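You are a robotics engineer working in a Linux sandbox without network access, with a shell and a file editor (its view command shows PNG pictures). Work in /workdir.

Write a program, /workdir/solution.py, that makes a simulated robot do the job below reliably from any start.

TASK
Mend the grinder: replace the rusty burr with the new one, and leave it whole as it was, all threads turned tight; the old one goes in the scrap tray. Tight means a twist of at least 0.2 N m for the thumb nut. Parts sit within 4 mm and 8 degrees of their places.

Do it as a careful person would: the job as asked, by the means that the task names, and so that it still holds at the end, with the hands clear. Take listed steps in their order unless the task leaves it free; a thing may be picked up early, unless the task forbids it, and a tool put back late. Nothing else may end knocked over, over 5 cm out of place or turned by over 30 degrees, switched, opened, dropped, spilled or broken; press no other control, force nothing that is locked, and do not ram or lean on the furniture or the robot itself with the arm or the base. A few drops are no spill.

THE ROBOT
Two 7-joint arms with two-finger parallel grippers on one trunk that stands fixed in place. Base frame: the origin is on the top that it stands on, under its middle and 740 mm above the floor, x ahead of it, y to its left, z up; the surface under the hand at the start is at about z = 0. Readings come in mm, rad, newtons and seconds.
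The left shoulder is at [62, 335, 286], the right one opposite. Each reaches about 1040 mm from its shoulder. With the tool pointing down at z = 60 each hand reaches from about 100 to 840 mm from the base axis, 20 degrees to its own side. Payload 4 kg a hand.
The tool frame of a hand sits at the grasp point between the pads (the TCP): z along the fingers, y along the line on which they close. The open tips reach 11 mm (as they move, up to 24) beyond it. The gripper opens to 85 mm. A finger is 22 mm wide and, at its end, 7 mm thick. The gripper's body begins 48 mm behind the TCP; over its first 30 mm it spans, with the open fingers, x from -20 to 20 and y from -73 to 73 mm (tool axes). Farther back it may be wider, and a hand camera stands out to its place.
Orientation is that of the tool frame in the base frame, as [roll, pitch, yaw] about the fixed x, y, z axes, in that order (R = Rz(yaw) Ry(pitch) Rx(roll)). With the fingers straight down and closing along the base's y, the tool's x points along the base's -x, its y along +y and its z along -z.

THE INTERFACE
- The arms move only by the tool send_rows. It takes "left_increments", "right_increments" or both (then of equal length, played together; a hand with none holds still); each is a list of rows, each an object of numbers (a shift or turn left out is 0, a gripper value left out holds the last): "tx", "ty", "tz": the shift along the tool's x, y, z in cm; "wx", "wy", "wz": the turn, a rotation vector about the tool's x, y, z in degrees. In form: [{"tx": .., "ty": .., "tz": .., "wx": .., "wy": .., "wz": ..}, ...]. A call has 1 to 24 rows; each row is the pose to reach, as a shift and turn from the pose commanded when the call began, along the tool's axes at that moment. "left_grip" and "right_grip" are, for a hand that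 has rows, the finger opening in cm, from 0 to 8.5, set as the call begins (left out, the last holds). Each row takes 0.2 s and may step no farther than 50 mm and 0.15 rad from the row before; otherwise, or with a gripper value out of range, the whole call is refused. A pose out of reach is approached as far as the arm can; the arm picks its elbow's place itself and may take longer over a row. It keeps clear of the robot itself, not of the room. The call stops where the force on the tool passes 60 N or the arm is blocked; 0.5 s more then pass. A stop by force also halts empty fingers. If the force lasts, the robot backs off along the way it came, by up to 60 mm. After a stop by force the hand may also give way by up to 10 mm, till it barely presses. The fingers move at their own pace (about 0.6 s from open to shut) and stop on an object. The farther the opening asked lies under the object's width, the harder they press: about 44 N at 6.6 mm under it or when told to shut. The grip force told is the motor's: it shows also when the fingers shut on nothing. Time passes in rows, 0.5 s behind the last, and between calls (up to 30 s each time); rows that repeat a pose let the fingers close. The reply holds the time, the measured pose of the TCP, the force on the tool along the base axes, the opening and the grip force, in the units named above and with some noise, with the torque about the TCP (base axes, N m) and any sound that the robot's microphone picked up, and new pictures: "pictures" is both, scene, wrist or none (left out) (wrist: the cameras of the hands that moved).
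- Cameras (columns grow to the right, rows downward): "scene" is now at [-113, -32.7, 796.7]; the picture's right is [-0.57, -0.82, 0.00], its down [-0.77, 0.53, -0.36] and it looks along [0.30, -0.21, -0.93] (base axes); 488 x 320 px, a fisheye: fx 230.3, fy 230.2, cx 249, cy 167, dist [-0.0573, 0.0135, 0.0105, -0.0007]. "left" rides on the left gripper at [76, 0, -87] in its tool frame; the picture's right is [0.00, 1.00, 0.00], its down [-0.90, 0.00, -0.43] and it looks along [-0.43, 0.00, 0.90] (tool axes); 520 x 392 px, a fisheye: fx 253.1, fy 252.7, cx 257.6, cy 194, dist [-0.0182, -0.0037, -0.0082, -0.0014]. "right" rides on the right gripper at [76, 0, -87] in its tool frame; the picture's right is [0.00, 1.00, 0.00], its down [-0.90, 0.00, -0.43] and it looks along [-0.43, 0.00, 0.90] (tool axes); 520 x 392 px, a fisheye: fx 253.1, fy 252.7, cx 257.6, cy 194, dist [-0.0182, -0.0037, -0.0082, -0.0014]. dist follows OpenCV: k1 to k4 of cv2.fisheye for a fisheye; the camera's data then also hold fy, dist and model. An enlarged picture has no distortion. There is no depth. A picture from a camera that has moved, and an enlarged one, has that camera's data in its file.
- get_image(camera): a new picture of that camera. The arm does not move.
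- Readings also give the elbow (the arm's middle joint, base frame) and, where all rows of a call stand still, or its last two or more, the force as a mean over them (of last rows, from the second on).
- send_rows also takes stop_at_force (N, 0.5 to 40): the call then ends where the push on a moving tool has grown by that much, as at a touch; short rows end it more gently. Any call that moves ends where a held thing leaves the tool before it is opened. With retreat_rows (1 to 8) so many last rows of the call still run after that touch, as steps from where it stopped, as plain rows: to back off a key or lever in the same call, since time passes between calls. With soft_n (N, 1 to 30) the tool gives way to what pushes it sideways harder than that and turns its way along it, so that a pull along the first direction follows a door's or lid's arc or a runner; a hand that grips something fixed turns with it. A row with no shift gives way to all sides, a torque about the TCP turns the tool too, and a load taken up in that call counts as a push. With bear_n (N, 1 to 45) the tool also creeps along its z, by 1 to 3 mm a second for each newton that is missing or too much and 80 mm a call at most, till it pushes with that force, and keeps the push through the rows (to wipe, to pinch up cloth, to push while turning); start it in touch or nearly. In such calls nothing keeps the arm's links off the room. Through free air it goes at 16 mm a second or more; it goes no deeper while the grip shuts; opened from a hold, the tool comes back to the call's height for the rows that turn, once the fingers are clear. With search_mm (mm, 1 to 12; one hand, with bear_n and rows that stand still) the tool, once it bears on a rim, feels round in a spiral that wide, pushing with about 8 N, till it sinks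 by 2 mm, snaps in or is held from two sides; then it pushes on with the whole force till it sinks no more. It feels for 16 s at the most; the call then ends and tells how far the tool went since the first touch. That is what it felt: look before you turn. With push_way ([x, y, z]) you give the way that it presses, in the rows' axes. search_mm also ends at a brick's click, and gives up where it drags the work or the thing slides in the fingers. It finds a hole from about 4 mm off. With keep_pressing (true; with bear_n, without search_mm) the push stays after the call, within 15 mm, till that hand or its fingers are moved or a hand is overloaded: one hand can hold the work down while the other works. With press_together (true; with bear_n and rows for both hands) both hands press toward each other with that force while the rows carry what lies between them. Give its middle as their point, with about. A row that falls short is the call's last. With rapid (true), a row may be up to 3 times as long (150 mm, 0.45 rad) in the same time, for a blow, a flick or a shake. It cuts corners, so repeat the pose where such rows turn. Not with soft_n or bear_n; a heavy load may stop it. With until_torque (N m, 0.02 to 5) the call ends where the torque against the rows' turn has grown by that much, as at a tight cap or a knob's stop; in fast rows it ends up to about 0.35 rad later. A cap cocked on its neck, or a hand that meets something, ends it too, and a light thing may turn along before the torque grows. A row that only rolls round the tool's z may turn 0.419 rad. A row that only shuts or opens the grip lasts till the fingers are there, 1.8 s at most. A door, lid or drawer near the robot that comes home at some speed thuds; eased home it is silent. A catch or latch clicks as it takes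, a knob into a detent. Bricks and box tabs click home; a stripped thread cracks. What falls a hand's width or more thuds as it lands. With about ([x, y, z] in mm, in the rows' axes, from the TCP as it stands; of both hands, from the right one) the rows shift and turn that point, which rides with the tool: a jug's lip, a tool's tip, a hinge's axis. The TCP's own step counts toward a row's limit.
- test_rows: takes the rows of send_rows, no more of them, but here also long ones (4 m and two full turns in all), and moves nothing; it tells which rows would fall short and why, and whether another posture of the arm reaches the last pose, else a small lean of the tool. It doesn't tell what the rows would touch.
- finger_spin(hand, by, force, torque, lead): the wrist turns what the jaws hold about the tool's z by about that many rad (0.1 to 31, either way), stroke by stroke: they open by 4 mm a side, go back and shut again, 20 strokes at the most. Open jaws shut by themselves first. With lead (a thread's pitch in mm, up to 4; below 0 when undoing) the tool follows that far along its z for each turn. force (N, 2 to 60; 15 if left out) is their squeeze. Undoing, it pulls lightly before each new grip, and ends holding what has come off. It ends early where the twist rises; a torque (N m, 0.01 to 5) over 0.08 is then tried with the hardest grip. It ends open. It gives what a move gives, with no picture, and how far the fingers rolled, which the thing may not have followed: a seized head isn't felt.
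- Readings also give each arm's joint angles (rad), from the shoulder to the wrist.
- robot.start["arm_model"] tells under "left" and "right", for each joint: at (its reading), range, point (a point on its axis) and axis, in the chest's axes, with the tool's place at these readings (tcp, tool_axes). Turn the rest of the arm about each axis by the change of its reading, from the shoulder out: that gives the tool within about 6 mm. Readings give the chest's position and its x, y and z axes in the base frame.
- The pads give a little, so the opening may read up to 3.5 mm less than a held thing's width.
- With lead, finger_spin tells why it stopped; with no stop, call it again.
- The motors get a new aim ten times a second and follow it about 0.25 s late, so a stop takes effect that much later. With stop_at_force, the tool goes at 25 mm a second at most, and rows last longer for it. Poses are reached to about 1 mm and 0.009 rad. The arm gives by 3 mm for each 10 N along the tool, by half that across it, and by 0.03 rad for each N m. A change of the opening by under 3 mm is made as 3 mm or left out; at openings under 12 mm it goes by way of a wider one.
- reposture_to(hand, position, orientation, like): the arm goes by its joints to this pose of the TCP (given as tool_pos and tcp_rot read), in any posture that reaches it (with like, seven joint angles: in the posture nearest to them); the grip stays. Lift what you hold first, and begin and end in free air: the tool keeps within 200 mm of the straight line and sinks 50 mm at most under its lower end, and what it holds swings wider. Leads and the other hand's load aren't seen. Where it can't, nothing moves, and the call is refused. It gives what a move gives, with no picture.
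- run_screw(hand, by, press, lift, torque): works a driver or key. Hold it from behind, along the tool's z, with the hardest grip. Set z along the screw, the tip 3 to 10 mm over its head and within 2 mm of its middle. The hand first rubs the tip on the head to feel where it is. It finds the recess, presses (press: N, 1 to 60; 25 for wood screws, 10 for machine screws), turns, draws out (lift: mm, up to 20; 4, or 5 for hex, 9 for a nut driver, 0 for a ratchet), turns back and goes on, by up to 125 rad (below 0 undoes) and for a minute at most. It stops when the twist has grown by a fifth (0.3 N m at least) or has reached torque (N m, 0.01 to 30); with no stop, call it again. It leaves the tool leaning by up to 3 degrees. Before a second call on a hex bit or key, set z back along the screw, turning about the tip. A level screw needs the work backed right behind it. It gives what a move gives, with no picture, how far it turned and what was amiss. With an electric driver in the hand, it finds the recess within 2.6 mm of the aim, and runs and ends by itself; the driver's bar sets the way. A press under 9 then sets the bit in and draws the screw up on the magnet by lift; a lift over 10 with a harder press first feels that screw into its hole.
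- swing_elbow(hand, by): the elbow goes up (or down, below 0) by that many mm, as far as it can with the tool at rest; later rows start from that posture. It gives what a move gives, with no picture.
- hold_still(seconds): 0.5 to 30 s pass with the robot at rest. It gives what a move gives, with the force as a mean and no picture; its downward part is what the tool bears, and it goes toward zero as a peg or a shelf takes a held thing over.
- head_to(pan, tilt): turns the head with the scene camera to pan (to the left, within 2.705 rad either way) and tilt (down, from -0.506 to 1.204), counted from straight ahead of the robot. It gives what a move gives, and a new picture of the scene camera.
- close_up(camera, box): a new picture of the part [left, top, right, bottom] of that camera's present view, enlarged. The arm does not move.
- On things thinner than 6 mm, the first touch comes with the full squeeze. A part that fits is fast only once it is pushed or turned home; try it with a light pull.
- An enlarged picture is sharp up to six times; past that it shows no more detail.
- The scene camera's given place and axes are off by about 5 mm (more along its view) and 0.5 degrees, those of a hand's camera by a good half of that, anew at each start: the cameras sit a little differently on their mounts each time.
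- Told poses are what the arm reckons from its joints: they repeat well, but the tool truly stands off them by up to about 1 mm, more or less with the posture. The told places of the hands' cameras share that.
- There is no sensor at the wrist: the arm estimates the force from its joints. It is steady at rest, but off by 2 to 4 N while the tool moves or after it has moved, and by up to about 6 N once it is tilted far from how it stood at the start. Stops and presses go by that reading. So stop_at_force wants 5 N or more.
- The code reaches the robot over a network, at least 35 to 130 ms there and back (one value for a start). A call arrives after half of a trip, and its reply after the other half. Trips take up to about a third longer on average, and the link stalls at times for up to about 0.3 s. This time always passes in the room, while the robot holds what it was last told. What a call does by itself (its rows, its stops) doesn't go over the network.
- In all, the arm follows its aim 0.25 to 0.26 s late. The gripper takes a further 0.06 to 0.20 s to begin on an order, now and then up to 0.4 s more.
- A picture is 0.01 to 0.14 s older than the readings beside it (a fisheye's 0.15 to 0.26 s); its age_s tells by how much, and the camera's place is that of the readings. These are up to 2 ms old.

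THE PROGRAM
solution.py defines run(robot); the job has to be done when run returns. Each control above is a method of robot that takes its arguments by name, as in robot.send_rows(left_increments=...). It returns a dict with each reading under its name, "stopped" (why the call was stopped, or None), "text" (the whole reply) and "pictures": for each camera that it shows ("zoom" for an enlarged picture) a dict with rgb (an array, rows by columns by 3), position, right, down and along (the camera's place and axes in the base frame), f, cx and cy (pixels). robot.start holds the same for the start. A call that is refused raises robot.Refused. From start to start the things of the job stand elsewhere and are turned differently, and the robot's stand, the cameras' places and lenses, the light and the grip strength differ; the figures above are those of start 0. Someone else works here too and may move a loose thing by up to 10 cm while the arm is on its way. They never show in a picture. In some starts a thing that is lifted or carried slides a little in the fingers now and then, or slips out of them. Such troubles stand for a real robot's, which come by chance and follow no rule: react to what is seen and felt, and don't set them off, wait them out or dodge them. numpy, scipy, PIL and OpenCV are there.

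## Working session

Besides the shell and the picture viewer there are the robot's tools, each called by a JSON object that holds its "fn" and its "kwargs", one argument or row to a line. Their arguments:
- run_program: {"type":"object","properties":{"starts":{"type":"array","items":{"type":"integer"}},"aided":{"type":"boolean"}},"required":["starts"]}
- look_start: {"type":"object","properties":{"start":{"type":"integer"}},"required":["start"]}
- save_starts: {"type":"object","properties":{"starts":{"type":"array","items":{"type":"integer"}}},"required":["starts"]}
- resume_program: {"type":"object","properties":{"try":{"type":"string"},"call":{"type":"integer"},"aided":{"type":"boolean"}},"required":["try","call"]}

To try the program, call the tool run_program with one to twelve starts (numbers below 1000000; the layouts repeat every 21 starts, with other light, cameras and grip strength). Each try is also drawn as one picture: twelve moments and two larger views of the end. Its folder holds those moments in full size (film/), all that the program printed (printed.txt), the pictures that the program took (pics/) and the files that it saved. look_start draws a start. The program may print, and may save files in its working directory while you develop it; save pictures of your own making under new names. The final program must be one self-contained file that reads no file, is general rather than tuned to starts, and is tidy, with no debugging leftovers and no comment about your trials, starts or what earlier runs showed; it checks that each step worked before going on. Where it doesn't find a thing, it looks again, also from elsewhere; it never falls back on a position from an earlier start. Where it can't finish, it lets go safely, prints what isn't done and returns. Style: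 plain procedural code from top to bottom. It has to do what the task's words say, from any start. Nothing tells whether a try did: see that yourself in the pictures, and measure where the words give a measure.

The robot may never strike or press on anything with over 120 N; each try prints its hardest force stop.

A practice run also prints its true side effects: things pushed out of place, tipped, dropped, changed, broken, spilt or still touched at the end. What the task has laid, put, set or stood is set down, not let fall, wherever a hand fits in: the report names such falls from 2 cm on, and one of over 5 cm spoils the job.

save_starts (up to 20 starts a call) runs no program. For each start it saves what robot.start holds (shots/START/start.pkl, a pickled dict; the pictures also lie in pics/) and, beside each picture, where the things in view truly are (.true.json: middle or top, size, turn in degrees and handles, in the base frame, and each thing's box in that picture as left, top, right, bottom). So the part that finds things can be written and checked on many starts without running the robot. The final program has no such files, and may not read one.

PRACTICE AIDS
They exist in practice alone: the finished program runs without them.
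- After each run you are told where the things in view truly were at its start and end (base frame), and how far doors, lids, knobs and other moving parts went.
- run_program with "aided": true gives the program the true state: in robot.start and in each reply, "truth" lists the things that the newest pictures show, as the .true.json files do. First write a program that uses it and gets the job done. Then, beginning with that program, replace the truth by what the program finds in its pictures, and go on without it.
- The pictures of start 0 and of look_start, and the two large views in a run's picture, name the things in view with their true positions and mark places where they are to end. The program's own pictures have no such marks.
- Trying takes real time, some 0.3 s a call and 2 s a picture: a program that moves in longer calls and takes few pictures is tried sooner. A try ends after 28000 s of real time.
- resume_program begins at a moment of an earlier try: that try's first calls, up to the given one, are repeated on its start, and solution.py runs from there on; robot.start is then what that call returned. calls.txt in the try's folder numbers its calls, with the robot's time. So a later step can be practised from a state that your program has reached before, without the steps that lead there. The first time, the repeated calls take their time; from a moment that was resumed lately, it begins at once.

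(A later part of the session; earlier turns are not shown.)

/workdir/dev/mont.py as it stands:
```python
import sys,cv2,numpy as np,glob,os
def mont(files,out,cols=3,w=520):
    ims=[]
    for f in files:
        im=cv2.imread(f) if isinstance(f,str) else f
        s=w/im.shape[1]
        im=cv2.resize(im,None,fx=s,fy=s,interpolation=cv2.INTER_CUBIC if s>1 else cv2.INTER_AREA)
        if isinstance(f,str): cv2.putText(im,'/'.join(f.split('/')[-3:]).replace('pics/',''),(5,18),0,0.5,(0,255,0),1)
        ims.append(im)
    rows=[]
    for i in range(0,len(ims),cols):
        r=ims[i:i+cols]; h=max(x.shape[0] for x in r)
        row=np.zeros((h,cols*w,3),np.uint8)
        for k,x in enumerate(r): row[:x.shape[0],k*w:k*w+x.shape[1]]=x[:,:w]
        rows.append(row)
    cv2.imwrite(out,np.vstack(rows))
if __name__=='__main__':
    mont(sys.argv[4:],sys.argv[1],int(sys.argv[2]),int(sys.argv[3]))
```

```bash
cd /workdir && cat src/c_vision.py src/d_motion.py
```

```text
# ---------------------------------------------------------------- seeing

def camera_pose(picture):
    T = shift(*picture["position"])
    T[:3, :3] = Rotation.from_matrix(np.column_stack([picture[axis] for axis in ("right", "down", "along")])).as_matrix()
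    return T


def tints(rgb):
    """Redness and yellowness of each pixel, whatever its brightness."""
    logs = np.log(rgb + np.float32(6))
    return logs[..., :2] - logs[..., 1:]


def table_tint(picture):
    tint = tints(cv2.blur(picture["rgb"], (3, 3)).astype(np.float32)).reshape(-1, 2)
    return np.median(tint[(tint > (0.08, 0.15)).all(1) & (tint < (0.36, 0.65)).all(1)], 0)


def make_view(picture, camera):
    view = SimpleNamespace(eye=camera_pose(picture) @ S.mount[camera], camera=camera, focal=picture["f"],
                           centre=np.array([picture["cx"], picture["cy"]]) - 0.5, size=np.array(picture["rgb"].shape[1::-1]),
                           image=cv2.GaussianBlur(picture["rgb"].astype(np.float32), (0, 0), 1.0), fingers=[])
    if camera in HANDS:
        view.fingers = [(tool(camera), [faces(block(*size[:2], -size[2], size[2]) + centre)[0]
                                        for centre, size in hand_boxes(opening(camera))[:5]])]
    red, yellow = (tints(view.image) - S.table_tint[camera]).transpose(2, 0, 1)
    light = view.image[..., 1]
    grey = (red < -0.07) & (yellow < -0.14)
    view.colours = np.array([
        grey & (light < 150), grey & (light > 50), grey & (light > 110), (red < 0.15) & (yellow < 0.1) & (red + yellow < -0.1),
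        (red > 0.13) & (red < 0.75) & (yellow > -0.25) & (yellow < 0.4), (red > 0.25) & (yellow < red / 2 - 0.3),
        (yellow > 0.3) & (red < yellow), (abs(red) < 0.2) & (abs(yellow) < 0.25)], np.float32)
    return view


def project(view, points):
    local = apply(inv(view.eye), points)
    return local[..., :2] / np.maximum(local[..., 2:], 1) * view.focal + view.centre


def pixel_size(view, point):
    return apply(inv(view.eye), point)[2] / view.focal


def middle(name, T=None):
    return apply(S.pose[name] if T is None else T, SHAPES[name].middle)


def members(name, T):
    """A thing at the pose T, together with the parts that sit on it."""
    riders = S.seated if name == "body" else ()
    return {name: T, **{part: T @ inv(S.pose[name]) @ S.pose[part] for part in riders}}


def in_sight(points, view, group):
    """Which points lie in the picture with no known thing in front of them."""
    pixels = project(view, points)
    seen = ((pixels > 3) & (pixels < view.size - 4)).all(1)
    rays = unit(view.eye[:3, 3] - points)
    blockers = list(view.fingers)
    for name, T in {**S.pose, **group}.items():
        if len(points) and norm(np.cross(middle(name, T) - points, rays), axis=1).min() < SHAPES[name].radius:
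            blockers.append((T, SHAPES[name].planes))
    for T, solids in blockers:
        local, eye = apply(inv(T), points + 0.3 * rays), apply(inv(T), view.eye[:3, 3])
        for planes in solids:
            index = np.flatnonzero(seen)
            near, far = local[index] @ planes[:, :3].T + planes[:, 3] + 0.03, planes[:, :3] @ eye + planes[:, 3]
            crossing = near / (near - far + 1e-12)
            through = np.where(near > 0, crossing, 0).max(1) < np.where(far > 0, crossing, 1).min(1)
            seen[index[through & ~((near > 0) & (far > 0)).any(1)]] = False
    return seen


def outline(group, view, count):
    """Points on the visible edges, each followed by the edge's direction."""
    found = []
    for name, T in group.items():
        model = SHAPES[name]
        first, second = (model.normals * (apply(inv(T), view.eye[:3, 3]) - model.points)).sum(2) > 0
        shown = (first != second) | (first & model.sharp)
        found.append(np.hstack([apply(T, model.points[shown]), model.tangents[shown] @ T[:3, :3].T]))
    found = thinned(np.vstack(found), count)
    return found[in_sight(found[:, :3], view, group)]


def surface(group, view, count):
    """Points on the visible faces, each followed by its colour."""
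    found = []
    for name, T in group.items():
        model = SHAPES[name]
        shown = (model.skin[:, 3:] * unit(apply(inv(T), view.eye[:3, 3]) - model.skin[:, :3])).sum(1) > 0.35
        found.append(np.column_stack([apply(T, model.skin[shown, :3]), model.colours[shown]]))
    found = thinned(np.vstack(found), count)
    return found[in_sight(found[:, :3], view, group)]


def probe(view, edges, reach):
    """Scan the picture across each model edge: the way across, and the offsets and weights of the edges met."""
    points, tangents = edges[:, :3], edges[:, 3:]
    across = unit(np.cross(tangents, points - view.eye[:3, 3]))
    along = unit(np.cross(across, points - view.eye[:3, 3]))
    pixel = pixel_size(view, points.mean(0))
    offsets = np.arange(-int(reach / pixel) - 4, int(reach / pixel) + 5) * pixel
    lines = points[:, None] + offsets[:, None] * across[:, None]
    scans = [cv2.remap(view.image, project(view, lines + side * pixel * along[:, None]).astype(np.float32), None,
                       cv2.INTER_LINEAR, borderMode=cv2.BORDER_REPLICATE) for side in (-1, 1)]
    scan = (scans[0] + scans[1]) / 2
    slope = norm(scan[:, 2:] - scan[:, :-2], axis=2)
    before, here, after = slope[:, :-2], slope[:, 1:-1], slope[:, 2:]
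    peak = (here >= before) & (here > after)
    offsets = offsets[2:-2] + pixel * peak * (after - before) / np.maximum(4 * here - 2 * before - 2 * after, 1e-6)
    contrast = np.maximum(here - 1.5 * norm(scans[1] - scans[0], axis=2)[:, 2:-2], 0) / (norm(scan[:, 2:-2], axis=2) + 50)
    return across, offsets, peak * contrast ** 2 / (contrast ** 2 + 0.04 ** 2), pixel


def fit(name, T, views, slack, reach=4.0, axes=np.eye(4), calibrate=False):
    """Move a model until its edges lie on those of the pictures.

    slack tells how freely it may shift along and turn about the given axes.
    With calibrate, the place of the camera on its hand is corrected too.
    """
    spread = np.r_[slack[:3], np.radians(slack[3:]), np.array([2, 2, 2, 0.005, 0.005, 0.005]) * (1 if calibrate else 1e-4)]
    total = np.zeros(12)
    for blur in np.geomspace(reach / 2, 0.12, 6):
        frame = shift(*middle(name, T) - axes[:3, 3]) @ axes
        scans = []
        for view in views:
            edges = outline(members(name, T), view, 700)
            if len(edges) > 10:
                across, offsets, weights, pixel = probe(view, edges, 3 * blur + 0.3)
                levers = [np.hstack([across @ F[:3, :3], np.cross(edges[:, :3] - F[:3, 3], across) @ F[:3, :3]]) for F in (frame, view.eye)]
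                scans.append((np.hstack([levers[0], -levers[1]]), offsets, weights, max(blur, 0.7 * pixel)))
        step = np.zeros(12)
        for _ in range(8):
            matrix, vector = np.diag(spread ** -2), -total / spread ** 2
            for levers, offsets, weights, width in scans:
                pulls = weights * np.exp(-0.5 * ((offsets - (levers @ step)[:, None]) / width) ** 2)
                support = pulls.sum(1) + 1e-9
                trust = support / (support + 0.3) / (2 * width) ** 2
                matrix += levers.T @ (levers * trust[:, None])
                vector += levers.T @ (trust * (pulls * offsets).sum(1) / support)
            step = np.linalg.solve(matrix, vector)
        total += step
        T = frame @ nudge(step[:6]) @ inv(frame) @ T
        if calibrate:
            S.mount[views[0].camera] = S.mount[views[0].camera] @ nudge(step[6:])
            for view in views:
                view.eye = view.eye @ nudge(step[6:])
    return T


def agreement(name, T, views):
    """The shares of a model's edges and of its faces that the pictures bear out."""
    met, coloured = [], []
    group = members(name, T)
    for view in views:
        edges, patches = outline(group, view, 700), surface(group, view, 400)
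        if len(edges) > 30 and len(patches) > 10:
            _, offsets, weights, pixel = probe(view, edges, 1.5)
            met.extend((weights * np.exp(-0.5 * (offsets / max(0.45, 1.2 * pixel)) ** 2)).max(1))
            u, v = np.round(project(view, patches[:, :3])).astype(int).T
            coloured.extend(view.colours[patches[:, 3].astype(int), v, u])
    return (np.mean(met), np.mean(coloured)) if met else (0.0, 0.0)


def quality(name, T, views):
    edges, colour = agreement(name, T, views)
    return edges * min(1.0, colour / 0.35)


def edge_maps(view, pixels):
    """For eight directions, how strong an edge runs that way within so many pixels."""
    image = cv2.GaussianBlur(view.image, (0, 0), max(0.3, pixels / 5))
    scale = max(1.0, pixels / 4) / (norm(image, axis=2) + 50)
    dx, dy = cv2.Sobel(image, -1, 1, 0) / 4, cv2.Sobel(image, -1, 0, 1) / 4
    disc = cv2.getStructuringElement(cv2.MORPH_ELLIPSE, (2 * int(pixels) + 1,) * 2)
    maps = []
    for angle in np.arange(8) * np.pi / 8:
        c, s = np.float32([np.cos(angle), np.sin(angle)])
        contrast = np.maximum(norm(dy * c - dx * s, axis=2) - 2 * norm(dx * c + dy * s, axis=2), 0) * scale
        maps.append(cv2.GaussianBlur(cv2.dilate(contrast ** 2 / (contrast ** 2 + 0.05 ** 2), disc), (0, 0), max(0.5, pixels / 2)))
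    return np.array(maps)


def best_guesses(name, poses, offsets, views, tolerance, count):
    """Try each pose at each offset against the pictures, and give the best of them."""
    scores = np.zeros((len(poses), len(offsets)))
    for view in views:
        maps = edge_maps(view, max(1.0, tolerance / pixel_size(view, middle(name, poses[0]))))
        for score, T in zip(scores, poses):
            group = members(name, T)
            edges, patches = outline(group, view, 200), surface(group, view, 80)
            du, dv = (project(view, edges[:, :3] + edges[:, 3:]) - project(view, edges[:, :3])).T
            ways = np.round(np.arctan2(dv, du) * 8 / np.pi) % 8
            for points, kinds, images, weight in ((edges, ways, maps, 1.0), (patches, patches[:, 3], view.colours, 0.4)):
                pixels = np.round(project(view, points[:, :3] + offsets[:, None])).astype(int)
                u, v = np.clip(pixels, 0, view.size - 1).transpose(2, 0, 1)
                inside = (u == pixels[..., 0]) & (v == pixels[..., 1])
                score += weight * (images[kinds.astype(int), v, u] * inside).sum(1) / (len(points) + 10)
    return [shift(*offsets[scores[i].argmax()]) @ poses[i] for i in np.argsort(-scores.max(1))[:count]]


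# ---------------------------------------------------------------- moving

HANDS = ("right", "left")
SHOULDER = {"left": np.array([62, 335]), "right": np.array([62, -335])}
ROLL_SIGN = {"left": -1, "right": 1}  # the last joint's sense, against the hand's turn about the vertical
TWIST = 125  # how far the hand may be turned from the arm's own direction
TIP = 23.7  # from the tool's centre point to the finger tips, when they hold a part
OPEN = 42  # finger opening beside a part
TOUCH = 9  # newtons that count as a touch


def hand_pose(position, yaw, lean=0.0):
    """Fingers down, with the camera on the side that yaw points to; lean raises the camera."""
    return shift(*position) @ turn("z", yaw) @ turn("x", 180) @ turn("y", lean)


def hand_yaw(T):
    return wrap(heading(T) + 180)


def hand_lean(T):
    return 180 - tilt(T)


def tool(hand):
    T = shift(*S.now[hand + "_tool_pos"])
    T[:3, :3] = Rotation.from_euler("xyz", S.now[hand + "_tcp_rot"]).as_matrix()
    return T


def opening(hand):
    return S.now[hand + "_gripper_width"]


def hand_boxes(width):
    """Pads, fingers, palm, camera and wrist, as centres and half sizes in the tool's frame."""
    tip = np.interp(width, [25, 45, 65, 85], [TIP, 21.5, 17.5, 11])
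    return np.array([((0, side * (width / 2 + 3.7), tip - 19), (11.2, 3.7, 19)) for side in (1, -1)]
                    + [((0, side * (width / 2 + 11), tip - 48), (13.5, 10, 32)) for side in (1, -1)]
                    + [((0, 0, -64), (22, 73, 16)), ((62, 0, -95), (38, 35, 25)), ((0, 0, -200), (48, 48, 120))])


def obstacles(*ignored):
    """Points all over the known things and the post of the robot's head."""
    clouds = [apply(T, np.vstack([SHAPES[name].skin[:, :3], SHAPES[name].points[::3]]))
              for name, T in S.pose.items() if name not in ignored]
    return np.vstack(clouds + [lathe([(55, z) for z in range(0, 500, 15)]).reshape(-1, 3)])


def clearance(T, width, points, load=None):
    """The room left round the hand at T, and round its load, beyond a margin for each piece."""
    boxes, margins = hand_boxes(width), [0.5, 0.5, 2, 2, 8, 10, 15]
    if load is not None:
        boxes, margins = np.vstack([boxes, [[(load.max(0) + load.min(0)) / 2, np.ptp(load, axis=0) / 2]]]), margins + [0]
    local = apply(inv(T), points[norm(points - apply(T, [0, 0, -110]), axis=1) < 280])
    room = [min(norm(np.maximum(abs(local - centre) - size, 0), axis=1).min(initial=100), apply(T, centre)[2] - abs(T[2, :3]) @ size)
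            for centre, size in boxes]
    return min(np.subtract(room, margins))


def rows_to(poses):
    rows = []
    for T in poses:
        step = inv(S.aim) @ T
        values = [*step[:3, 3] / 10, *Rotation.from_matrix(step[:3, :3]).as_rotvec(degrees=True)]
        rows.append(dict(zip(("tx", "ty", "tz", "wx", "wy", "wz"), map(float, values))))
    return {S.hand + "_increments": rows}


def note(reply):
    """Keep the newest readings, and follow the held part or notice that it is gone."""
    S.now = reply
    if S.held:
        S.pose[S.held] = tool(S.hand) @ S.in_hand
        if opening(S.hand) < S.held_width - 4:
            lose(S.held)


def lose(name):
    S.last_seen[name] = S.pose.pop(name)
    S.seated.discard(name)
    if S.held == name:
        S.held = None


def send(poses, **options):
    """Go through the poses; False where the hand was stopped or fell short."""
    for first in range(0, len(poses), 24):
        batch = poses[first:first + 24]
        note(S.robot.send_rows(**rows_to(batch), **options))
        if S.now["stopped"] or gap(batch[-1], tool(S.hand))[0] > 8:
            S.aim = tool(S.hand)
            return False
        S.aim = batch[-1]
    return True


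def paced(corners, stride, swing=7.0):
    """Even steps along a line of poses, without its first."""
    cost = np.cumsum([0] + [max(d / stride, a / swing) + 1e-6 for d, a in map(gap, corners, corners[1:])])
    marks = np.interp(np.linspace(0, cost[-1], int(np.ceil(cost[-1])) + 1)[1:], cost, np.arange(len(corners)))
    starts = np.minimum(marks.astype(int), len(corners) - 2)
    return [blend(corners[i], corners[i + 1], mark - i) for i, mark in zip(starts, marks)]


def move(T, stride=20.0):
    return send(paced([S.aim, T], stride) + [T])


def feel(T, stride=2.0, force=TOUCH):
    """Go slowly toward T, and stop at a touch."""
    return send(paced([S.aim, T], stride), stop_at_force=force)


def grip(width):
    send([S.aim], **{S.hand + "_grip": width / 10})


def raised(T, by):
    return shift(z=by) @ T


def polar(position):
    x, y = position[:2] - SHOULDER[S.hand]
    return np.hypot(x, y), np.degrees(np.arctan2(y, x))


def twist(T):
    return wrap(hand_yaw(T) - polar(T[:3, 3])[1])


def twisted(position, angle, lean=0.0):
    return hand_pose(position, polar(np.asarray(position))[1] + angle, lean)


def sweep(T):
    """The way to T round the shoulder, which keeps the wrist within its range."""
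    roll = np.degrees(S.now[S.hand + "_joint angles"][6]) * ROLL_SIGN[S.hand]
    start = np.array([*polar(S.aim[:3, 3]), roll + wrap(twist(S.aim) - roll), S.aim[2, 3]])
    end = np.array([*polar(T[:3, 3]), twist(T), T[2, 3]])
    leans = [turn("z", -hand_yaw(P)) @ shift(*-P[:3, 3]) @ P for P in (S.aim, T)]
    poses = []
    for share in np.linspace(0, 1, 17):
        radius, azimuth, angle, z = start + (end - start) * share
        place = shift(*SHOULDER[S.hand], z) @ turn("z", azimuth) @ shift(radius)
        poses.append(place @ turn("z", angle) @ blend(*leans, share))
    return poses


def reachable(T):
    """Whether the arm can come down on T from above."""
    if abs(twist(T)) > TWIST or hand_lean(T) > 62:
        return False
    above = raised(T, max(0, 230 - T[2, 3]))
    try:
        return "every row is in reach" in S.robot.test_rows(**rows_to(sweep(above)[2::2] + [T]))["text"]
    except S.robot.Refused:
        return False


def travel(T, lowest=0.0):
    """Go up, over whatever stands in the way, and down to T."""
    way, points = sweep(T), obstacles(S.held)
    load = apply(S.in_hand, SHAPES[S.held].corners) if S.held else None
    level = max(S.aim[2, 3], T[2, 3], lowest)
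    for z in np.arange(level, max(level, 420) + 1, 25):
        flat = [raised(P, z - P[2, 3]) for P in way]
        if all(clearance(P, opening(S.hand), points, load) > 10 for P in flat):
            break
    return send(paced([S.aim] + flat + [T], 30.0) + [T])


def park():
    """Take the hand out of the head camera's view of the table."""
    travel(hand_pose([*SHOULDER[S.hand] + (280, 0), 420], 0))
```

```bash
cd /workdir && cat src/e_finding.py
```

```text
# ---------------------------------------------------------------- finding things

AREA = np.array([(0, -420), (760, 520)])  # the part of the table that is searched
SHAFT_TIP = 176
SYMMETRY = {"nut": 30, "old burr": 10, "new burr": 10, "bar": 180, "body": 180, "tray": 180, "crank": 360, "leaflet": 360}
BURR_RESTS = [turn("y", 101), turn("y", 180)]
FALLEN = {"nut": [turn("y", 90) @ turn("z", 15), turn("y", 167)], "old burr": BURR_RESTS, "new burr": BURR_RESTS,
          "bar": [turn("x", 90)], "crank": [turn("x", 90), turn("x", -90), turn("x", 180) @ turn("y", -19)]}
GOOD = {"body": 0.4, "tray": 0.4, "leaflet": 0.4, "old burr": 0.4, "new burr": 0.4, "bar": 0.5, "crank": 0.5, "nut": 0.5}
ON_TABLE = (10, 10, 0.02, 0.01, 0.01, 10)  # how freely a fit may shift (mm) and turn (degrees)
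ON_SHAFT = (0.3, 0.3, 4, 1, 1, 10)
IN_HAND = (6, 0.3, 6, 0.5, 10, 0.5)
LOOSE = (10, 10, 3, 8, 8, 10)
FROM_AFAR = (20, 20, 6, 0.3, 0.3, 10)


def look(camera, point, radius):
    """An enlarged picture of the ball round a point."""
    lens = S.lens[camera]
    eye = tool(camera) @ S.on_hand[camera] if camera in HANDS else camera_pose(lens)
    x, y, z = apply(inv(eye), point)
    off_axis = np.hypot(x, y) + 1e-9
    centre = np.array([x, y]) / off_axis * np.arctan2(off_axis, z) * lens["f"] + (lens["cx"], lens["cy"])
    half = np.clip(np.arcsin(min(radius / norm([x, y, z]), 1)) * lens["f"], 20, 160)
    size = np.array(lens["rgb"].shape[1::-1])
    centre = np.clip(centre, half, size - half)
    box = [int(value) for value in (*centre - half, *centre + half)]
    return make_view(S.robot.close_up(camera=camera, box=box)["pictures"]["zoom"], camera)


def resting(name, R, place, level=0.0):
    """A thing turned by R, with its middle over a place and its lowest point on a level."""
    x, y, _ = middle(name, R)
    return shift(place[0] - x, place[1] - y, level - apply(R, SHAPES[name].corners)[:, 2].min()) @ R


def spun(name, T, angle):
    """The pose turned about the vertical through the thing's middle."""
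    centre = middle(name, T)
    return shift(*centre) @ turn("z", angle) @ shift(*-centre) @ T


def twin(name, T, like):
    """Of the poses that look the same as T, the one nearest to another."""
    twins = [T @ turn("z", angle) for angle in range(0, 360, SYMMETRY[name])]
    return min(twins, key=lambda P: gap(P, like)[1])


def underside(name, T):
    return apply(T, SHAPES[name].corners)[:, 2].min()


def in_tray(point):
    return "tray" in S.pose and (abs(apply(inv(S.pose["tray"]), point)[:2]) < (60, 45)).all()


def floor_under(name, point):
    return 4.0 if name in FALLEN and in_tray(point) else 0.0


def levelled(name, T):
    """A pose that is nearly upright on the table or in the tray, made exactly so."""
    if tilt(T) > 5 or T[2, 3] > 15:
        return T
    return resting(name, turn("z", heading(T)), middle(name, T), floor_under(name, middle(name, T)))


def on_shaft(name, T):
    return name in FALLEN and "body" in S.pose and tilt(T) < 12 and 85 < T[2, 3] < SHAFT_TIP - 2 \
        and norm(T[:2, 3] - S.pose["body"][:2, 3]) < 3


def slack_of(name, T, camera):
    if on_shaft(name, T):
        return ON_SHAFT
    if tilt(T) > 1 or T[2, 3] > 15:
        return LOOSE
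    return ON_TABLE if camera in S.calibrated else FROM_AFAR


def keep(name, T):
    """Take T as the place of a thing; the grinder takes its parts along."""
    if name in S.pose:
        S.pose.update(members(name, T))
    S.pose[name] = T
    if on_shaft(name, T):
        S.seated.add(name)
    else:
        S.seated.discard(name)


def best_fit(name, guesses, views, reach, slack=None, axes=np.eye(4)):
    fits = [fit(name, T, views, slack or slack_of(name, T, views[0].camera), reach, axes) for T in guesses]
    marks = [quality(name, T, views) for T in fits]
    return fits[int(np.argmax(marks))], max(marks)


def see(name):
    """Measure a thing from where the hand stands, near its supposed place; False if it isn't there."""
    T, camera = S.pose[name], S.hand
    if name in S.seated:
        T = shift(*S.pose["body"][:2, 3], T[2, 3]) @ turn("z", heading(T))
        views = [look(camera, middle(name), SHAPES[name].radius + 15)]
        offsets = grid([0], [0], np.arange(-10, 25, 2))
    else:
        T = levelled(name, T)
        views = [look(camera, middle(name), SHAPES[name].radius + 35)]
        offsets = grid(np.arange(-33, 34, 3), np.arange(-33, 34, 3), [0])
    if name == "body":
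        views.append(look(camera, apply(T, [0, 0, 130]), 65))
    span = min(20, SYMMETRY[name] // 2) if tilt(T) < 20 else 30
    poses = [spun(name, T, angle) for angle in np.arange(-span, span + 1, 5)]
    guesses = best_guesses(name, poses, offsets, views[:1], 2.0, 2)
    found, mark = best_fit(name, [T] + guesses, views, 3.0)
    if mark > GOOD[name]:
        keep(name, twin(name, found, T))
    return mark > GOOD[name]


def see_held():
    """Measure how the part sits in the fingers; False if it can't be made out."""
    name, hand = S.held, tool(S.hand)
    views = [look(S.hand, middle(name), SHAPES[name].radius + 14)]
    pads = hand @ shift(z=TIP - 5)
    poses = [pads @ turn("y", angle) @ inv(pads) @ S.pose[name] for angle in range(-40, 41, 8)]
    offsets = grid(np.arange(-12, 13, 2), [0], np.arange(-8, 15, 2)) @ hand[:3, :3].T
    guesses = best_guesses(name, poses, offsets, views, 1.3, 3)
    slack = IN_HAND[:5] + (10,) if name == "nut" else IN_HAND
    found, mark = best_fit(name, [S.pose[name]] + guesses, views, 2.5, slack, hand)
    if mark > GOOD[name]:
        S.pose[name], S.in_hand = found, inv(hand) @ found
    return mark > GOOD[name]


def go_to_view(point, height, twists):
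    """Bring the hand's camera over a point, at the first of the twists that is free and in reach."""
    points = obstacles(S.held)
    for lean, extra in ((0, 0), (0, 80), (25, 0), (-25, 60)):
        for angle in twists:
            T = twisted([*point[:2], point[2] + height + extra], angle, lean)
            if clearance(T, 85, points) > 10 and reachable(T):
                return travel(T)
    return False


def see_from_above(name):
    top = apply(S.pose[name], SHAPES[name].corners)[:, 2].max()
    twists = sorted(range(-120, 121, 40), key=lambda angle: abs(angle - twist(S.aim)))
    return go_to_view([*middle(name)[:2], top], 100, twists) and see(name)


def blobs(name, view, count):
    """Places on the table where the picture shows a patch of the thing's size and colour."""
    model, step = SHAPES[name], 4
    likeness = view.colours[[colour for colour in np.unique(model.colours) if COLOURS[colour] != "wood"]].max(0)
    for other, T in S.pose.items():
        if other not in members(name, np.eye(4)) and (other != "tray" or name not in FALLEN):
            pixels = np.clip(project(view, apply(T, SHAPES[other].corners)), -2000, 2000)
            cv2.fillConvexPoly(likeness, cv2.convexHull(pixels.astype(np.int32)), 0)
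    for T, _ in view.fingers:
        for centre, size in hand_boxes(opening(view.camera))[:5]:
            pixels = np.clip(project(view, apply(T, centre + grid(*np.outer(size + 3, (-1, 1))))), -2000, 2000)
            cv2.fillConvexPoly(likeness, cv2.convexHull(pixels.astype(np.int32)), 0)
    xs, ys = (np.arange(low, high, step) for low, high in AREA.T)
    places = grid(xs, ys, [model.middle[2]]).reshape(len(xs), len(ys), 3)
    from_above = cv2.remap(likeness, project(view, places).astype(np.float32), None, cv2.INTER_LINEAR)
    width = np.sort(np.ptp(model.corners, axis=0))[1] / step
    response = cv2.GaussianBlur(from_above, (0, 0), width / 3) - 0.9 * cv2.GaussianBlur(from_above, (0, 0), width)
    response[norm(places[..., :2], axis=2) < 115] = 0
    found = []
    while len(found) < count and response.max() > 0.08:
        found.append(places[np.unravel_index(response.argmax(), response.shape)])
        response[norm(places - found[-1], axis=2) < model.radius + 10] = 0
    return found


def spot_in(name, camera, wide):
    """Look closer at each likely patch of a wide picture, and give the poses that fit, the best first."""
    radius, found = SHAPES[name].radius, []
    for place in blobs(name, wide, 5):
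        views = [look(camera, place, 1.4 * radius + 20)]
        step = 1.5 + radius / 25
        span = np.arange(-11, 12) * step
        turns = [turn("z", angle) for angle in range(0, 360 if name == "body" else SYMMETRY[name], 10)]
        if name in S.last_seen:
            turns += [turn("z", angle) @ R for R in FALLEN[name] for angle in range(0, 360, 12)]
        poses = [resting(name, R, place, floor_under(name, place)) for R in turns]
        guesses = best_guesses(name, poses, grid(span, span, [0]), views, 0.7 * step, 5)
        found.append(best_fit(name, guesses, views, 2 * step))
        if found[-1][1] > GOOD[name] + 0.15:
            break
    return [levelled(name, T) for T, mark in sorted(found, key=lambda pair: -pair[1]) if mark > 0.7 * GOOD[name]]


def overview():
    park()
    S.now = S.robot.head_to(pan=0.0, tilt=1.1)
    S.lens["scene"] = S.now["pictures"]["scene"]
    return look("scene", [330, 0, 0], 480)


def wide_views(near):
    """Wide pictures of the table: round a place, from the head, then all over."""
    stops = [(near, (0, 60, -60)), None, (near, (120, 80)), (near, (-120, -80))]
    stops += [(place, (0, 90, -90)) for place in grid((250, 500), (250, 0, -250))]
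    for stop in stops:
        if stop is None:
            yield "scene", overview()
        elif go_to_view([*stop[0][:2], 0], 340, stop[1]):
            yield S.hand, look(S.hand, [*stop[0][:2], 0], 400)


def search(name):
    """Find a thing that isn't where it was."""
    before = S.pose.get(name, S.last_seen.get(name))
    if name in FALLEN and name in S.pose:
        lose(name)
    if not S.held:
        S.now = S.robot.hold_still(seconds=1.0)
        grip(85)
    near = (350, 0) if before is None else middle(name, before)
    if name in FALLEN and search_grinder(name, near):
        return
    for camera, wide in wide_views(near):
        for T in spot_in(name, camera, wide):
            keep(name, T if before is None else twin(name, T, before))
            if see_from_above(name):
                return
            if name in FALLEN:
                lose(name)
    raise RuntimeError(f"the {name} could not be found")


def search_grinder(name, near):
    """Look for a part that may have fallen back on the shaft."""
    if norm(near[:2] - S.pose["body"][:2, 3]) > 60:
        return False
    locate("body")
    views = [look(S.hand, apply(S.pose["body"], [0, 0, 150]), SHAPES[name].radius + 55)]
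    poses = [S.pose["body"] @ S.seat[name] @ turn("z", angle) for angle in range(0, SYMMETRY[name], 5)]
    guesses = best_guesses(name, poses, grid([0], [0], np.arange(0, SHAFT_TIP - 2 - S.seat[name][2, 3], 2)), views, 1.5, 3)
    T, mark = best_fit(name, guesses, views, 3.0)
    if mark > GOOD[name]:
        keep(name, T)
    return mark > GOOD[name]


def locate(name):
    if name not in S.pose or not see_from_above(name):
        search(name)


def calibrate():
    """Find how the camera truly sits on the hand, from views of the grinder from three sides."""
    views = []
    for twists in ((-100, -70), (0, 30, -30), (100, 70)):
        if go_to_view(apply(S.pose["body"], [0, 0, SHAFT_TIP]), 80, twists) and see("body"):
            views += [look(S.hand, apply(S.pose["body"], [0, 0, z]), radius) for z, radius in ((90, 125), (150, 50))]
    if len(views) == 6:
        T = resting("body", turn("z", heading(S.pose["body"])), apply(S.pose["body"], [0, 0, 130]))
        T = fit("body", T, views, ON_TABLE, 6.0, calibrate=True)
        T = fit("body", T, views, ON_TABLE, 1.5, calibrate=True)
        if min(quality("body", T, [view]) for view in views[::2]) > GOOD["body"]:
            keep("body", T)
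            S.calibrated.add(S.hand)
```

```bash
cd /workdir && cat src/f_job.py; cat dev/z_dev.py; cat dev/lab.py
```

```text
# ---------------------------------------------------------------- handling parts

# Where a part is gripped: the middle of the hold, the ways round that the fingers may close, and the width there.
BURR_HOLD = ((0, 0, 35), range(0, 360, 30), 22)
HOLDS = {"nut": ((0, 0, 7), range(15, 360, 30), 25), "old burr": BURR_HOLD, "new burr": BURR_HOLD,
         "bar": ((0, 0, 5.5), (0, 180), 22), "crank": ((1, 0, 5.5), (0, 180), 22)}
NUT_FREE = 168  # height of the nut on the shaft before its thread takes
HOVER = 60


def grips(name):
    """Poses of the hand in the part's frame, the most convenient first."""
    centre, ways, _ = HOLDS[name]
    options = []
    for way in ways:
        for lean in range(-180, 180, 15):
            for depth in (4, 1, -2):
                G = hand_pose(centre, way, lean) @ shift(z=depth - TIP)
                T = S.pose[name] @ G
                if abs(T[2, 1]) < 0.3 and hand_lean(T) < 62 and abs(twist(T)) < TWIST:
                    options.append((hand_lean(T) + abs(twist(T)) / 10 - 4 * depth + 100 * abs(T[2, 1]), G))
    return [G for _, G in sorted(options, key=lambda option: option[0])]


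def workable(T, points):
    """Whether the open hand can come down on T."""
    return abs(twist(T)) < TWIST and hand_lean(T) < 62 \
        and all(clearance(raised(T, by), OPEN, points) > 0 for by in (0, 10, 25, 50, 100, 150)) and reachable(T)


def free_spots(name):
    """Bare places on the table for a part, the handiest first."""
    places = grid(np.arange(170, 600, 20), np.arange(-300, 420, 20), [0])
    points = thinned(obstacles(name), 2500)[:, :2]
    room = np.array([norm(points - place[:2], axis=1).min() for place in places]) - SHAPES[name].radius
    reach = norm(places[:, :2] - SHOULDER[S.hand], axis=1)
    cost = norm(places[:, :2] - S.pose["body"][:2, 3], axis=1) + 0.3 * abs(reach - 400) + 3 * np.maximum(65 - room, 0)
    cost[(room < 25) | (reach < 230)] = np.inf
    spots = []
    while len(spots) < 4 and cost.min() < np.inf:
        spots.append(places[cost.argmin()])
        cost[norm(places - spots[-1], axis=1) < 90] = np.inf
    return spots


def targets(name, where, G):
    """Poses for the part at a destination, the most convenient first for the grip G."""
    if where == "shaft":
        poses = [S.pose["body"] @ S.seat[name] @ turn("z", angle) for angle in range(0, 360, SYMMETRY[name])]
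        if name == "bar":
            poses.sort(key=lambda T: gap(T, S.pose["body"] @ S.seat[name])[1])
        else:
            poses.sort(key=lambda T: abs(twist(T @ G)))
        return [T for T in poses if hand_lean(T @ G) < 32]
    rests = [np.eye(4)] + [R @ turn("z", angle) for R in FALLEN[name][:-1] for angle in range(0, 360, SYMMETRY[name])]
    level = [R for R in rests if abs((R @ G)[2, 1]) < 0.09 and hand_lean(R @ G) < 62]
    if not level or (where == "table" and tilt(level[0]) > max(1, tilt(S.pose[name]) - 40)):
        return []
    places = [middle("tray")] if where == "tray" else free_spots(name)
    now = twist(S.pose[name] @ G)
    poses = []
    for place in places:
        for angle in (np.clip(now, -60, 60), 0, 60, -60, 120, -120):
            yaw = polar(place)[1] + angle - hand_yaw(level[0] @ G)
            poses.append(resting(name, turn("z", yaw) @ level[0], place, floor_under(name, place)))
    return poses


def plan(name, where):
    """A grip that takes the part to its destination, or else to a better place on the table."""
    everything, others = obstacles(), obstacles(name)
    options, fits = grips(name), {}
    for stop in dict.fromkeys((where, "table")):
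        for index, G in enumerate(options):
            goals = targets(name, stop, G)
            if goals and index not in fits:
                fits[index] = workable(S.pose[name] @ G, everything)
            if goals and fits[index] and any(workable(T @ G, others) for T in goals):
                return G, stop
    raise RuntimeError(f"the {name} lies where the hand can't take it")


def pick(name, G):
    """Grip a part and lift it clear; False if that didn't work."""
    planned = S.pose[name]
    grip(OPEN)
    if not travel(raised(planned @ G, HOVER)):
        return False
    if name in S.seated and not see("body"):
        search("body")
        return False
    if not see(name):
        search(name)
        return False
    distance, angle = gap(planned, S.pose[name])
    if distance > 8 or angle > 16:
        return False
    T = S.pose[name] @ G
    move(raised(T, 25))
    feel(T, 4.0)
    if gap(T, tool(S.hand))[0] < 4:
        grip(0)
        if abs(opening(S.hand) - HOLDS[name][2]) < 3.5:
            return lift(name, T)
        grip(OPEN)
    move(raised(S.aim, HOVER))
    return False


def lift(name, T):
    S.held, S.held_width, S.in_hand = name, opening(S.hand), inv(tool(S.hand)) @ S.pose[name]
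    rise = SHAFT_TIP + 12 - S.pose[name][2, 3] if name in S.seated else 30
    was_seated = name in S.seated
    S.seated.discard(name)
    if not feel(raised(T, rise), 4.0, 12) and S.held:
        move(T, 4.0)
        release()
        if was_seated:
            S.seated.add(name)
    return S.held is not None


def release():
    """Open the fingers and draw the hand up."""
    S.held = None
    grip(OPEN)
    move(raised(S.aim, HOVER))


def steer(T):
    """Go to T and make up for the sideways error that the arm reports; gives the pose to command."""
    aim = T
    for _ in range(4):
        if not feel(aim, 4.0):
            break
        error = (T[:3, 3] - tool(S.hand)[:3, 3]) * (1, 1, 0)
        if norm(error) < 0.25:
            break
        aim = shift(*error) @ aim
    return aim


def set_down(where):
    """Set the held part on the table or into the tray."""
    name = S.held
    for _ in range(4):
        G, points = inv(S.in_hand), obstacles(name)
        goal = next((T for T in targets(name, where, G) if workable(raised(T @ G, 3), points)), None)
        if goal is None:
            where = "table"
            continue
        if not travel(raised(goal @ G, 45)) and S.held:
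            continue
        if S.held and where == "tray":
            before = middle("tray")
            if not see("tray"):
                search("tray")
            if norm(middle("tray") - before) > 15:
                continue
        if not S.held:
            return False
        see_held()
        T = goal @ inv(S.in_hand)
        move(raised(T, 14))
        feel(raised(T, -3))
        if not S.held:
            return False
        if underside(name, S.pose[name]) < underside(name, goal) + 5:
            keep(name, shift(*(S.pose[name][:3, 3] - goal[:3, 3]) * (1, 1, 0)) @ goal)
            release()
            if not see(name):
                search(name)
            return True
        move(raised(S.aim, 45))
    raise RuntimeError(f"the {name} could not be set down")


def insert():
    """Put the held part on the shaft; where it won't go on, it is set back on the table."""
    name = S.held
    for miss in [(0, 0), (0, 0), (0.8, 0), (-0.8, 0), (0, 0.8), (0, -0.8)]:
        G, points = inv(S.in_hand), obstacles(name)
        goal = next((T for T in targets(name, "shaft", G) if workable(raised(T @ G, 3), points)), None)
        if goal is None:
            break
        on_body, entry = inv(S.pose["body"]) @ goal, SHAFT_TIP - goal[2, 3]
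        travel(raised(goal @ G, entry + 22))
        if not S.held:
            return False
        if not see_held():
            break
        if not see("body"):
            search("body")
            if not S.held:
                return False
            continue
        if gap(S.pose["body"] @ on_body, goal)[0] > 8:
            continue
        goal = S.pose["body"] @ on_body
        T = shift(*miss) @ goal @ inv(S.in_hand)
        aim = steer(raised(T, entry + 3))
        feel(raised(aim, -entry - 6), 2.5)
        if S.held:
            see_held()
        if not S.held:
            return False
        if S.pose[name][2, 3] < goal[2, 3] + 2.5:
            keep(name, goal)
            release()
            if not (see("body") and see(name)):
                search(name)
            return True
        feel(raised(S.aim, SHAFT_TIP + 12 - S.pose[name][2, 3]), 4.0, 15)
        if not S.held:
            return False
    set_down("table")
    return False


def is_seated(name):
    if name not in S.seated:
        return False
    seat = S.pose["body"] @ S.seat[name]
    return S.pose[name][2, 3] < seat[2, 3] + 2 and gap(twin(name, S.pose[name], seat), seat)[1] < (20 if name == "nut" else 7.5)


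def bring(name, where):
    """Take a part to the table, the tray or the shaft, as often as it takes."""
    for _ in range(12):
        if name not in S.pose:
            search(name)
        if where == "table" and underside(name, S.pose[name]) < 10:
            return
        if where == "shaft" and is_seated(name):
            return
        G, stop = plan(name, where)
        if pick(name, G):
            placed = insert() if stop == "shaft" else set_down(stop)
            if placed and where == "tray" and in_tray(middle(name)):
                return
    raise RuntimeError(f"the {name} could not be brought to the {where}")


# ---------------------------------------------------------------- the nut

PITCH = 1.0
NUT_HOME = 162
STROKE = 240


def over_nut(height, angle):
    return twisted(apply(S.pose["body"], [0, 0, height + 3 + TIP]), angle)


def come_to_nut(angle):
    """Measure the nut and put the open fingers round it; gives its height."""
    for _ in range(4):
        grip(OPEN)
        before = S.pose["body"]
        travel(raised(over_nut(NUT_FREE, angle), 45))
        if not see("body"):
            search("body")
        elif gap(before, S.pose["body"])[0] < 8 and see("nut"):
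            height = float(np.clip(S.pose["nut"][2, 3], NUT_HOME, NUT_FREE))
            move(raised(over_nut(height, angle), 22))
            if feel(over_nut(height, angle), 4.0):
                return height
            move(raised(S.aim, 45))
    raise RuntimeError("the fingers could not be put round the nut")


def spin_nut(strokes):
    """Run the nut up its thread by so many strokes of the wrist, or down if they are negative."""
    way = np.sign(strokes)
    angles = np.linspace(-STROKE / 2, STROKE / 2, 12) * way
    height = come_to_nut(angles[0])
    for stroke in range(abs(strokes)):
        if stroke:
            send([over_nut(height, angle) for angle in angles[-2::-1]])
        grip(0)
        held = abs(opening(S.hand) - HOLDS["nut"][2]) < 3
        climb = np.clip(height + way * PITCH * (STROKE / 2 + way * angles) / 360, NUT_HOME, NUT_FREE)
        turned = held and send([over_nut(z, angle) for z, angle in zip(climb[1:], angles[1:])])
        height = climb[-1]
        grip(36)
        if not turned:
            break
    release()
    if not (see("body") and see("nut")):
        search("nut")


def take_nut_off():
    for _ in range(4):
        if "nut" not in S.seated:
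            break
        spin_nut(int(np.ceil(max(NUT_FREE - S.pose["nut"][2, 3], 0) / PITCH * 360 / STROKE + 0.5)))
        if "nut" in S.seated and S.pose["nut"][2, 3] > NUT_FREE - 1 and pick("nut", plan("nut", "table")[0]):
            set_down("table")
        if "nut" not in S.pose:
            search("nut")
    bring("nut", "table")


def tighten_nut():
    """Run the nut down, then turn it till the wrist feels the twist; False if the nut came off."""
    for _ in range(3):
        strokes = int((min(S.pose["nut"][2, 3] - 0.5, NUT_FREE) - NUT_HOME - 0.5) / PITCH * 360 / STROKE)
        if strokes < 2:
            break
        spin_nut(-strokes)
        if "nut" not in S.seated:
            return False
    for _ in range(5):
        come_to_nut(0)
        S.now = S.robot.finger_spin(hand=S.hand, by=6.28, force=20, torque=0.4, lead=PITCH)
        S.aim, felt = tool(S.hand), "rose to the torque" in S.now["text"]
        release()
        if see("body") and see("nut") and felt and S.pose["nut"][2, 3] < NUT_HOME + 1.5:
            return True
    return False


# ---------------------------------------------------------------- the job

def begin(robot):
    S.robot, S.now = robot, robot.start
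    S.lens = dict(robot.start["pictures"])
    S.on_hand = {hand: inv(tool(hand)) @ camera_pose(S.lens[hand]) for hand in HANDS}
    S.mount = {camera: np.eye(4) for camera in S.lens}
    S.table_tint = {camera: table_tint(picture) for camera, picture in S.lens.items()}
    S.calibrated, S.seated, S.pose, S.last_seen, S.held = set(), set(), {}, {}, None
    S.seat = {"old burr": shift(z=94), "new burr": shift(z=94), "bar": shift(z=143), "crank": shift(z=153), "nut": shift(z=NUT_FREE)}
    for hand in HANDS:
        S.hand, S.aim = hand, tool(hand)
        park()


def survey():
    """Find everything on the table, and how the parts sit on the grinder."""
    wide = overview()
    for name in ("leaflet", "body", "tray", "new burr"):
        if name == "body":
            S.pose.update({"body": shift(z=-1000), "nut": shift(z=NUT_HOME - 1000)})
            S.pose.update({part: S.pose["body"] @ S.seat[part] for part in ("old burr", "bar", "crank")})
            S.seated = {"old burr", "bar", "crank", "nut"}
        found = spot_in(name, "scene", wide)
        if found:
            keep(name, found[0])
        elif name != "leaflet":
            search(name)
    for _ in range(3):
        calibrate()
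        if S.calibrated:
            return
        search("body")
    raise RuntimeError("the grinder could not be measured")


def run(robot):
    begin(robot)
    try:
        survey()
        take_nut_off()
        bring("crank", "table")
        bring("bar", "table")
        bring("old burr", "tray")
        for name in ("new burr", "bar", "crank"):
            bring(name, "shaft")
        for _ in range(3):
            bring("nut", "shaft")
            if tighten_nut():
                break
        else:
            raise RuntimeError("the nut is not tight")
        print("Done.")
    except RuntimeError as trouble:
        print("Not done:", trouble)
    park()


# ---- development logging
import pickle, time, traceback
_N = {'body':'coffee grinder','old burr':'rusty burr','new burr':'new burr','bar':'bridge bar','crank':'grinder crank','nut':'thumb nut','tray':'scrap tray','leaflet':'leaflet'}
_L = SimpleNamespace(file=None, depth=0, calls=0, truth={}, fits=[], clock=0, zooms=0)
def _log(*a):
    print(f"{_L.clock:6.1f} #{_L.calls:<4d}" + '  '*_L.depth, *a, file=_L.file, flush=True)
def _p(name, T):
    s = f"{np.round(T[:3,3],1).tolist()} h{heading(T):.0f} t{tilt(T):.1f}"
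    t = _L.truth.get(_N[name])
    if t: s += f" [true d{np.round(middle(name,T)-t['centre'],1).tolist()} h{t['yaw']:.0f} t{t.get('tilt')}]"
    return s
class _Robot:
    def __init__(s, r): s.r = r; s.start = r.start; s.Refused = r.Refused
    def __getattr__(s, k):
        def f(**kw):
            _L.calls += 1
            r = getattr(s.r, k)(**kw)
            _L.clock = r.get('clock', _L.clock)
            if r.get('pictures') and 'truth' in r: _L.truth = {x['name']: x for x in r['truth']}
            if k == 'test_rows':
                if 'every row' not in r['text']: _log('unreachable:', r['text'][:110])
            elif k != 'close_up':
                extra = [l[:160] for l in r['text'].split('\n') if l and not l.startswith(('clock','left_','right_','chest','head','left joints','right joints','Picture','picture'))]
                if r.get('stopped') or (extra and k != 'head_to'): _log('*', k, r['left_tool_pos'], 'F', r['left_contact_force'], 'w', r['left_gripper_width'], extra)
            return r
        return f
def _wrap(n, show=None, enter=True):
    g = globals()[n]
    def f(*a, **k):
        args = ','.join(str(x) for x in a if isinstance(x, (str, int)))
        if enter: _log(f'{n}({args})')
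        _L.depth += 1
        try: r = g(*a, **k)
        finally: _L.depth -= 1
        if show: _log(f'{n}({args}) ->', show(r, *a))
        return r
    globals()[n] = f
_look = look
def look(camera, point, radius):
    v = _look(camera, point, radius); v.call = _L.calls; v.index = _L.zooms; _L.zooms += 1; v.width = opening('left'); return v
_best_fit = best_fit
def best_fit(name, guesses, views, *a, **k):
    T, m = _best_fit(name, guesses, views, *a, **k)
    e, c = agreement(name, T, views)
    _log(f"fit {name} {views[0].camera}{[v.call for v in views]} {'held ' if S.held == name else ''}q={m:.2f} e={e:.2f} c={c:.2f}", _p(name, T))
    _L.fits.append(dict(name=name, T=T, q=m, guesses=guesses, pose=dict(S.pose), seated=set(S.seated), held=S.held, mount=dict(S.mount), tint=S.table_tint, truth=_L.truth,
        views=[dict(call=v.call, index=v.index, eye=v.eye, camera=v.camera, focal=v.focal, centre=v.centre, size=v.size, fingers=v.fingers, width=v.width) for v in views]))
    return T, m
_feel = feel
def feel(T, *a, **k):
    r = _feel(T, *a, **k)
    if _L.depth and S.held: _log('feel', r, 'aim', np.round(T[:3,3],1).tolist(), 'off', np.round(tool(S.hand)[:3,3]-T[:3,3],2).tolist(), 'F', S.now['left_contact_force'])
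    return r
for _n in ('search', 'bring', 'spin_nut', 'set_down', 'survey', 'overview', 'tighten_nut', 'search_grinder'): _wrap(_n)
_wrap('pick', lambda r, *a: f"{r} w={opening(S.hand)}", False)
_wrap('insert', lambda r: r)
_wrap('plan', lambda r, n, w: f"{r[1]} lean {hand_lean(S.pose[n] @ r[0]):.0f} twist {twist(S.pose[n] @ r[0]):.0f} grip {np.round(r[0][:3,3],1).tolist()}", False)
_wrap('calibrate', lambda r: f"{S.calibrated} {np.round(S.mount['left'][:3,3],2).tolist()} {np.round(Rotation.from_matrix(S.mount['left'][:3,:3]).as_rotvec(degrees=True),2).tolist()} " + _p('body', S.pose['body']))
_wrap('steer', lambda r, T: f"err {np.round(tool(S.hand)[:3,3]-T[:3,3],2).tolist()} bias {np.round(r[:2,3]-T[:2,3],2).tolist()} ang {gap(tool(S.hand),T)[1]:.2f}", False)
_wrap('see_held', lambda r: f"{r} in hand {np.round(S.in_hand[:3,3],2).tolist()} tilt {180-tilt(S.in_hand):.1f}", False)
_wrap('lose', lambda r, n: np.round(S.last_seen[n][:3,3]).tolist(), False)
_run = run
def run(robot):
    _L.file = open('log.txt', 'w'); t0 = time.process_time()
    try: _run(_Robot(robot))
    except Exception:
        _log(traceback.format_exc()); print(traceback.format_exc()[-400:])
    finally:
        _log('cpu', round(time.process_time()-t0)); pickle.dump(_L.fits, open('fits.pkl', 'wb'))
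import sys,pickle,glob,json,time,os; sys.path.insert(0,'/workdir/dev')
os.environ['OPENBLAS_NUM_THREADS']='1'
for f in sorted(glob.glob('/workdir/src/[a-y]_*.py')): exec(compile(open(f).read(),f,'exec'))
from mont import mont
np.set_printoptions(precision=2,suppress=True,linewidth=200)
NAMES={'body':'coffee grinder','old burr':'rusty burr','new burr':'new burr','bar':'bridge bar','crank':'grinder crank','nut':'thumb nut','tray':'scrap tray','leaflet':'leaflet'}
def overlay(view,items,text=''):
    im=np.clip(view.image[:,:,::-1],0,255).astype(np.uint8).copy()
    for name,T in items:
        for u in project(view,outline(members(name,T),view,500)[:,:3]): cv2.circle(im,tuple(np.round(u*16).astype(int)),12,(0,255,0),-1,cv2.LINE_AA,4)
    cv2.putText(im,text,(5,im.shape[0]-10),0,0.7,(255,255,0),2)
    return im
def records(run):
    return pickle.load(open(f'/workdir/runs/{run}/fits.pkl','rb'))
def zoom_file(run,d):
    files=sorted(glob.glob(f'/workdir/runs/{run}/pics/*_zoom.png'),key=lambda f:int(f.split('/')[-1][:-9]))
    if 'index' in d: return files[d['index']]
    calls=[int(l.split()[0]) for l in open(f'/workdir/runs/{run}/calls.txt') if 'close_up' in l]
    return files[calls.index(d['call'])]
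def restore(run,r):
    S.pose=dict(r['pose']); S.seated=set(r['seated']); S.held=r['held']; S.mount=dict(r['mount']); S.table_tint=r['tint']; S.hand='left'; S.calibrated={'left'}
    views=[]
    for d in r['views']:
        f=zoom_file(run,d)
        j=json.load(open(f.replace('.png','.json'))); j['rgb']=cv2.imread(f)[:,:,::-1].copy()
        S.now={'left_gripper_width':d['width'],'left_tool_pos':[0,0,0],'left_tcp_rot':[0,0,0]}
        if d['fingers']:
            F=d['fingers'][0][0]; S.now.update(left_tool_pos=F[:3,3],left_tcp_rot=Rotation.from_matrix(F[:3,:3]).as_euler('xyz'))
        v=make_view(j,d['camera']); v.eye=d['eye']; v.call=d['call']; views.append(v)
    return views
def rec(run,call,k=0):
    return [r for r in records(run) if call in [v['call'] for v in r['views']]][k]
def show(items,cols=3,w=520):
    ims=[]
    for run,call in items:
        r=rec(run,call); v=[v for v in restore(run,r) if v.call==call][0]
        ims.append(overlay(v,[(r['name'],r['T'])],f"{run[4:]} #{call} {r['name']} q={r['q']:.2f}"))
    mont(ims,'/tmp/a.png',cols,w)
```

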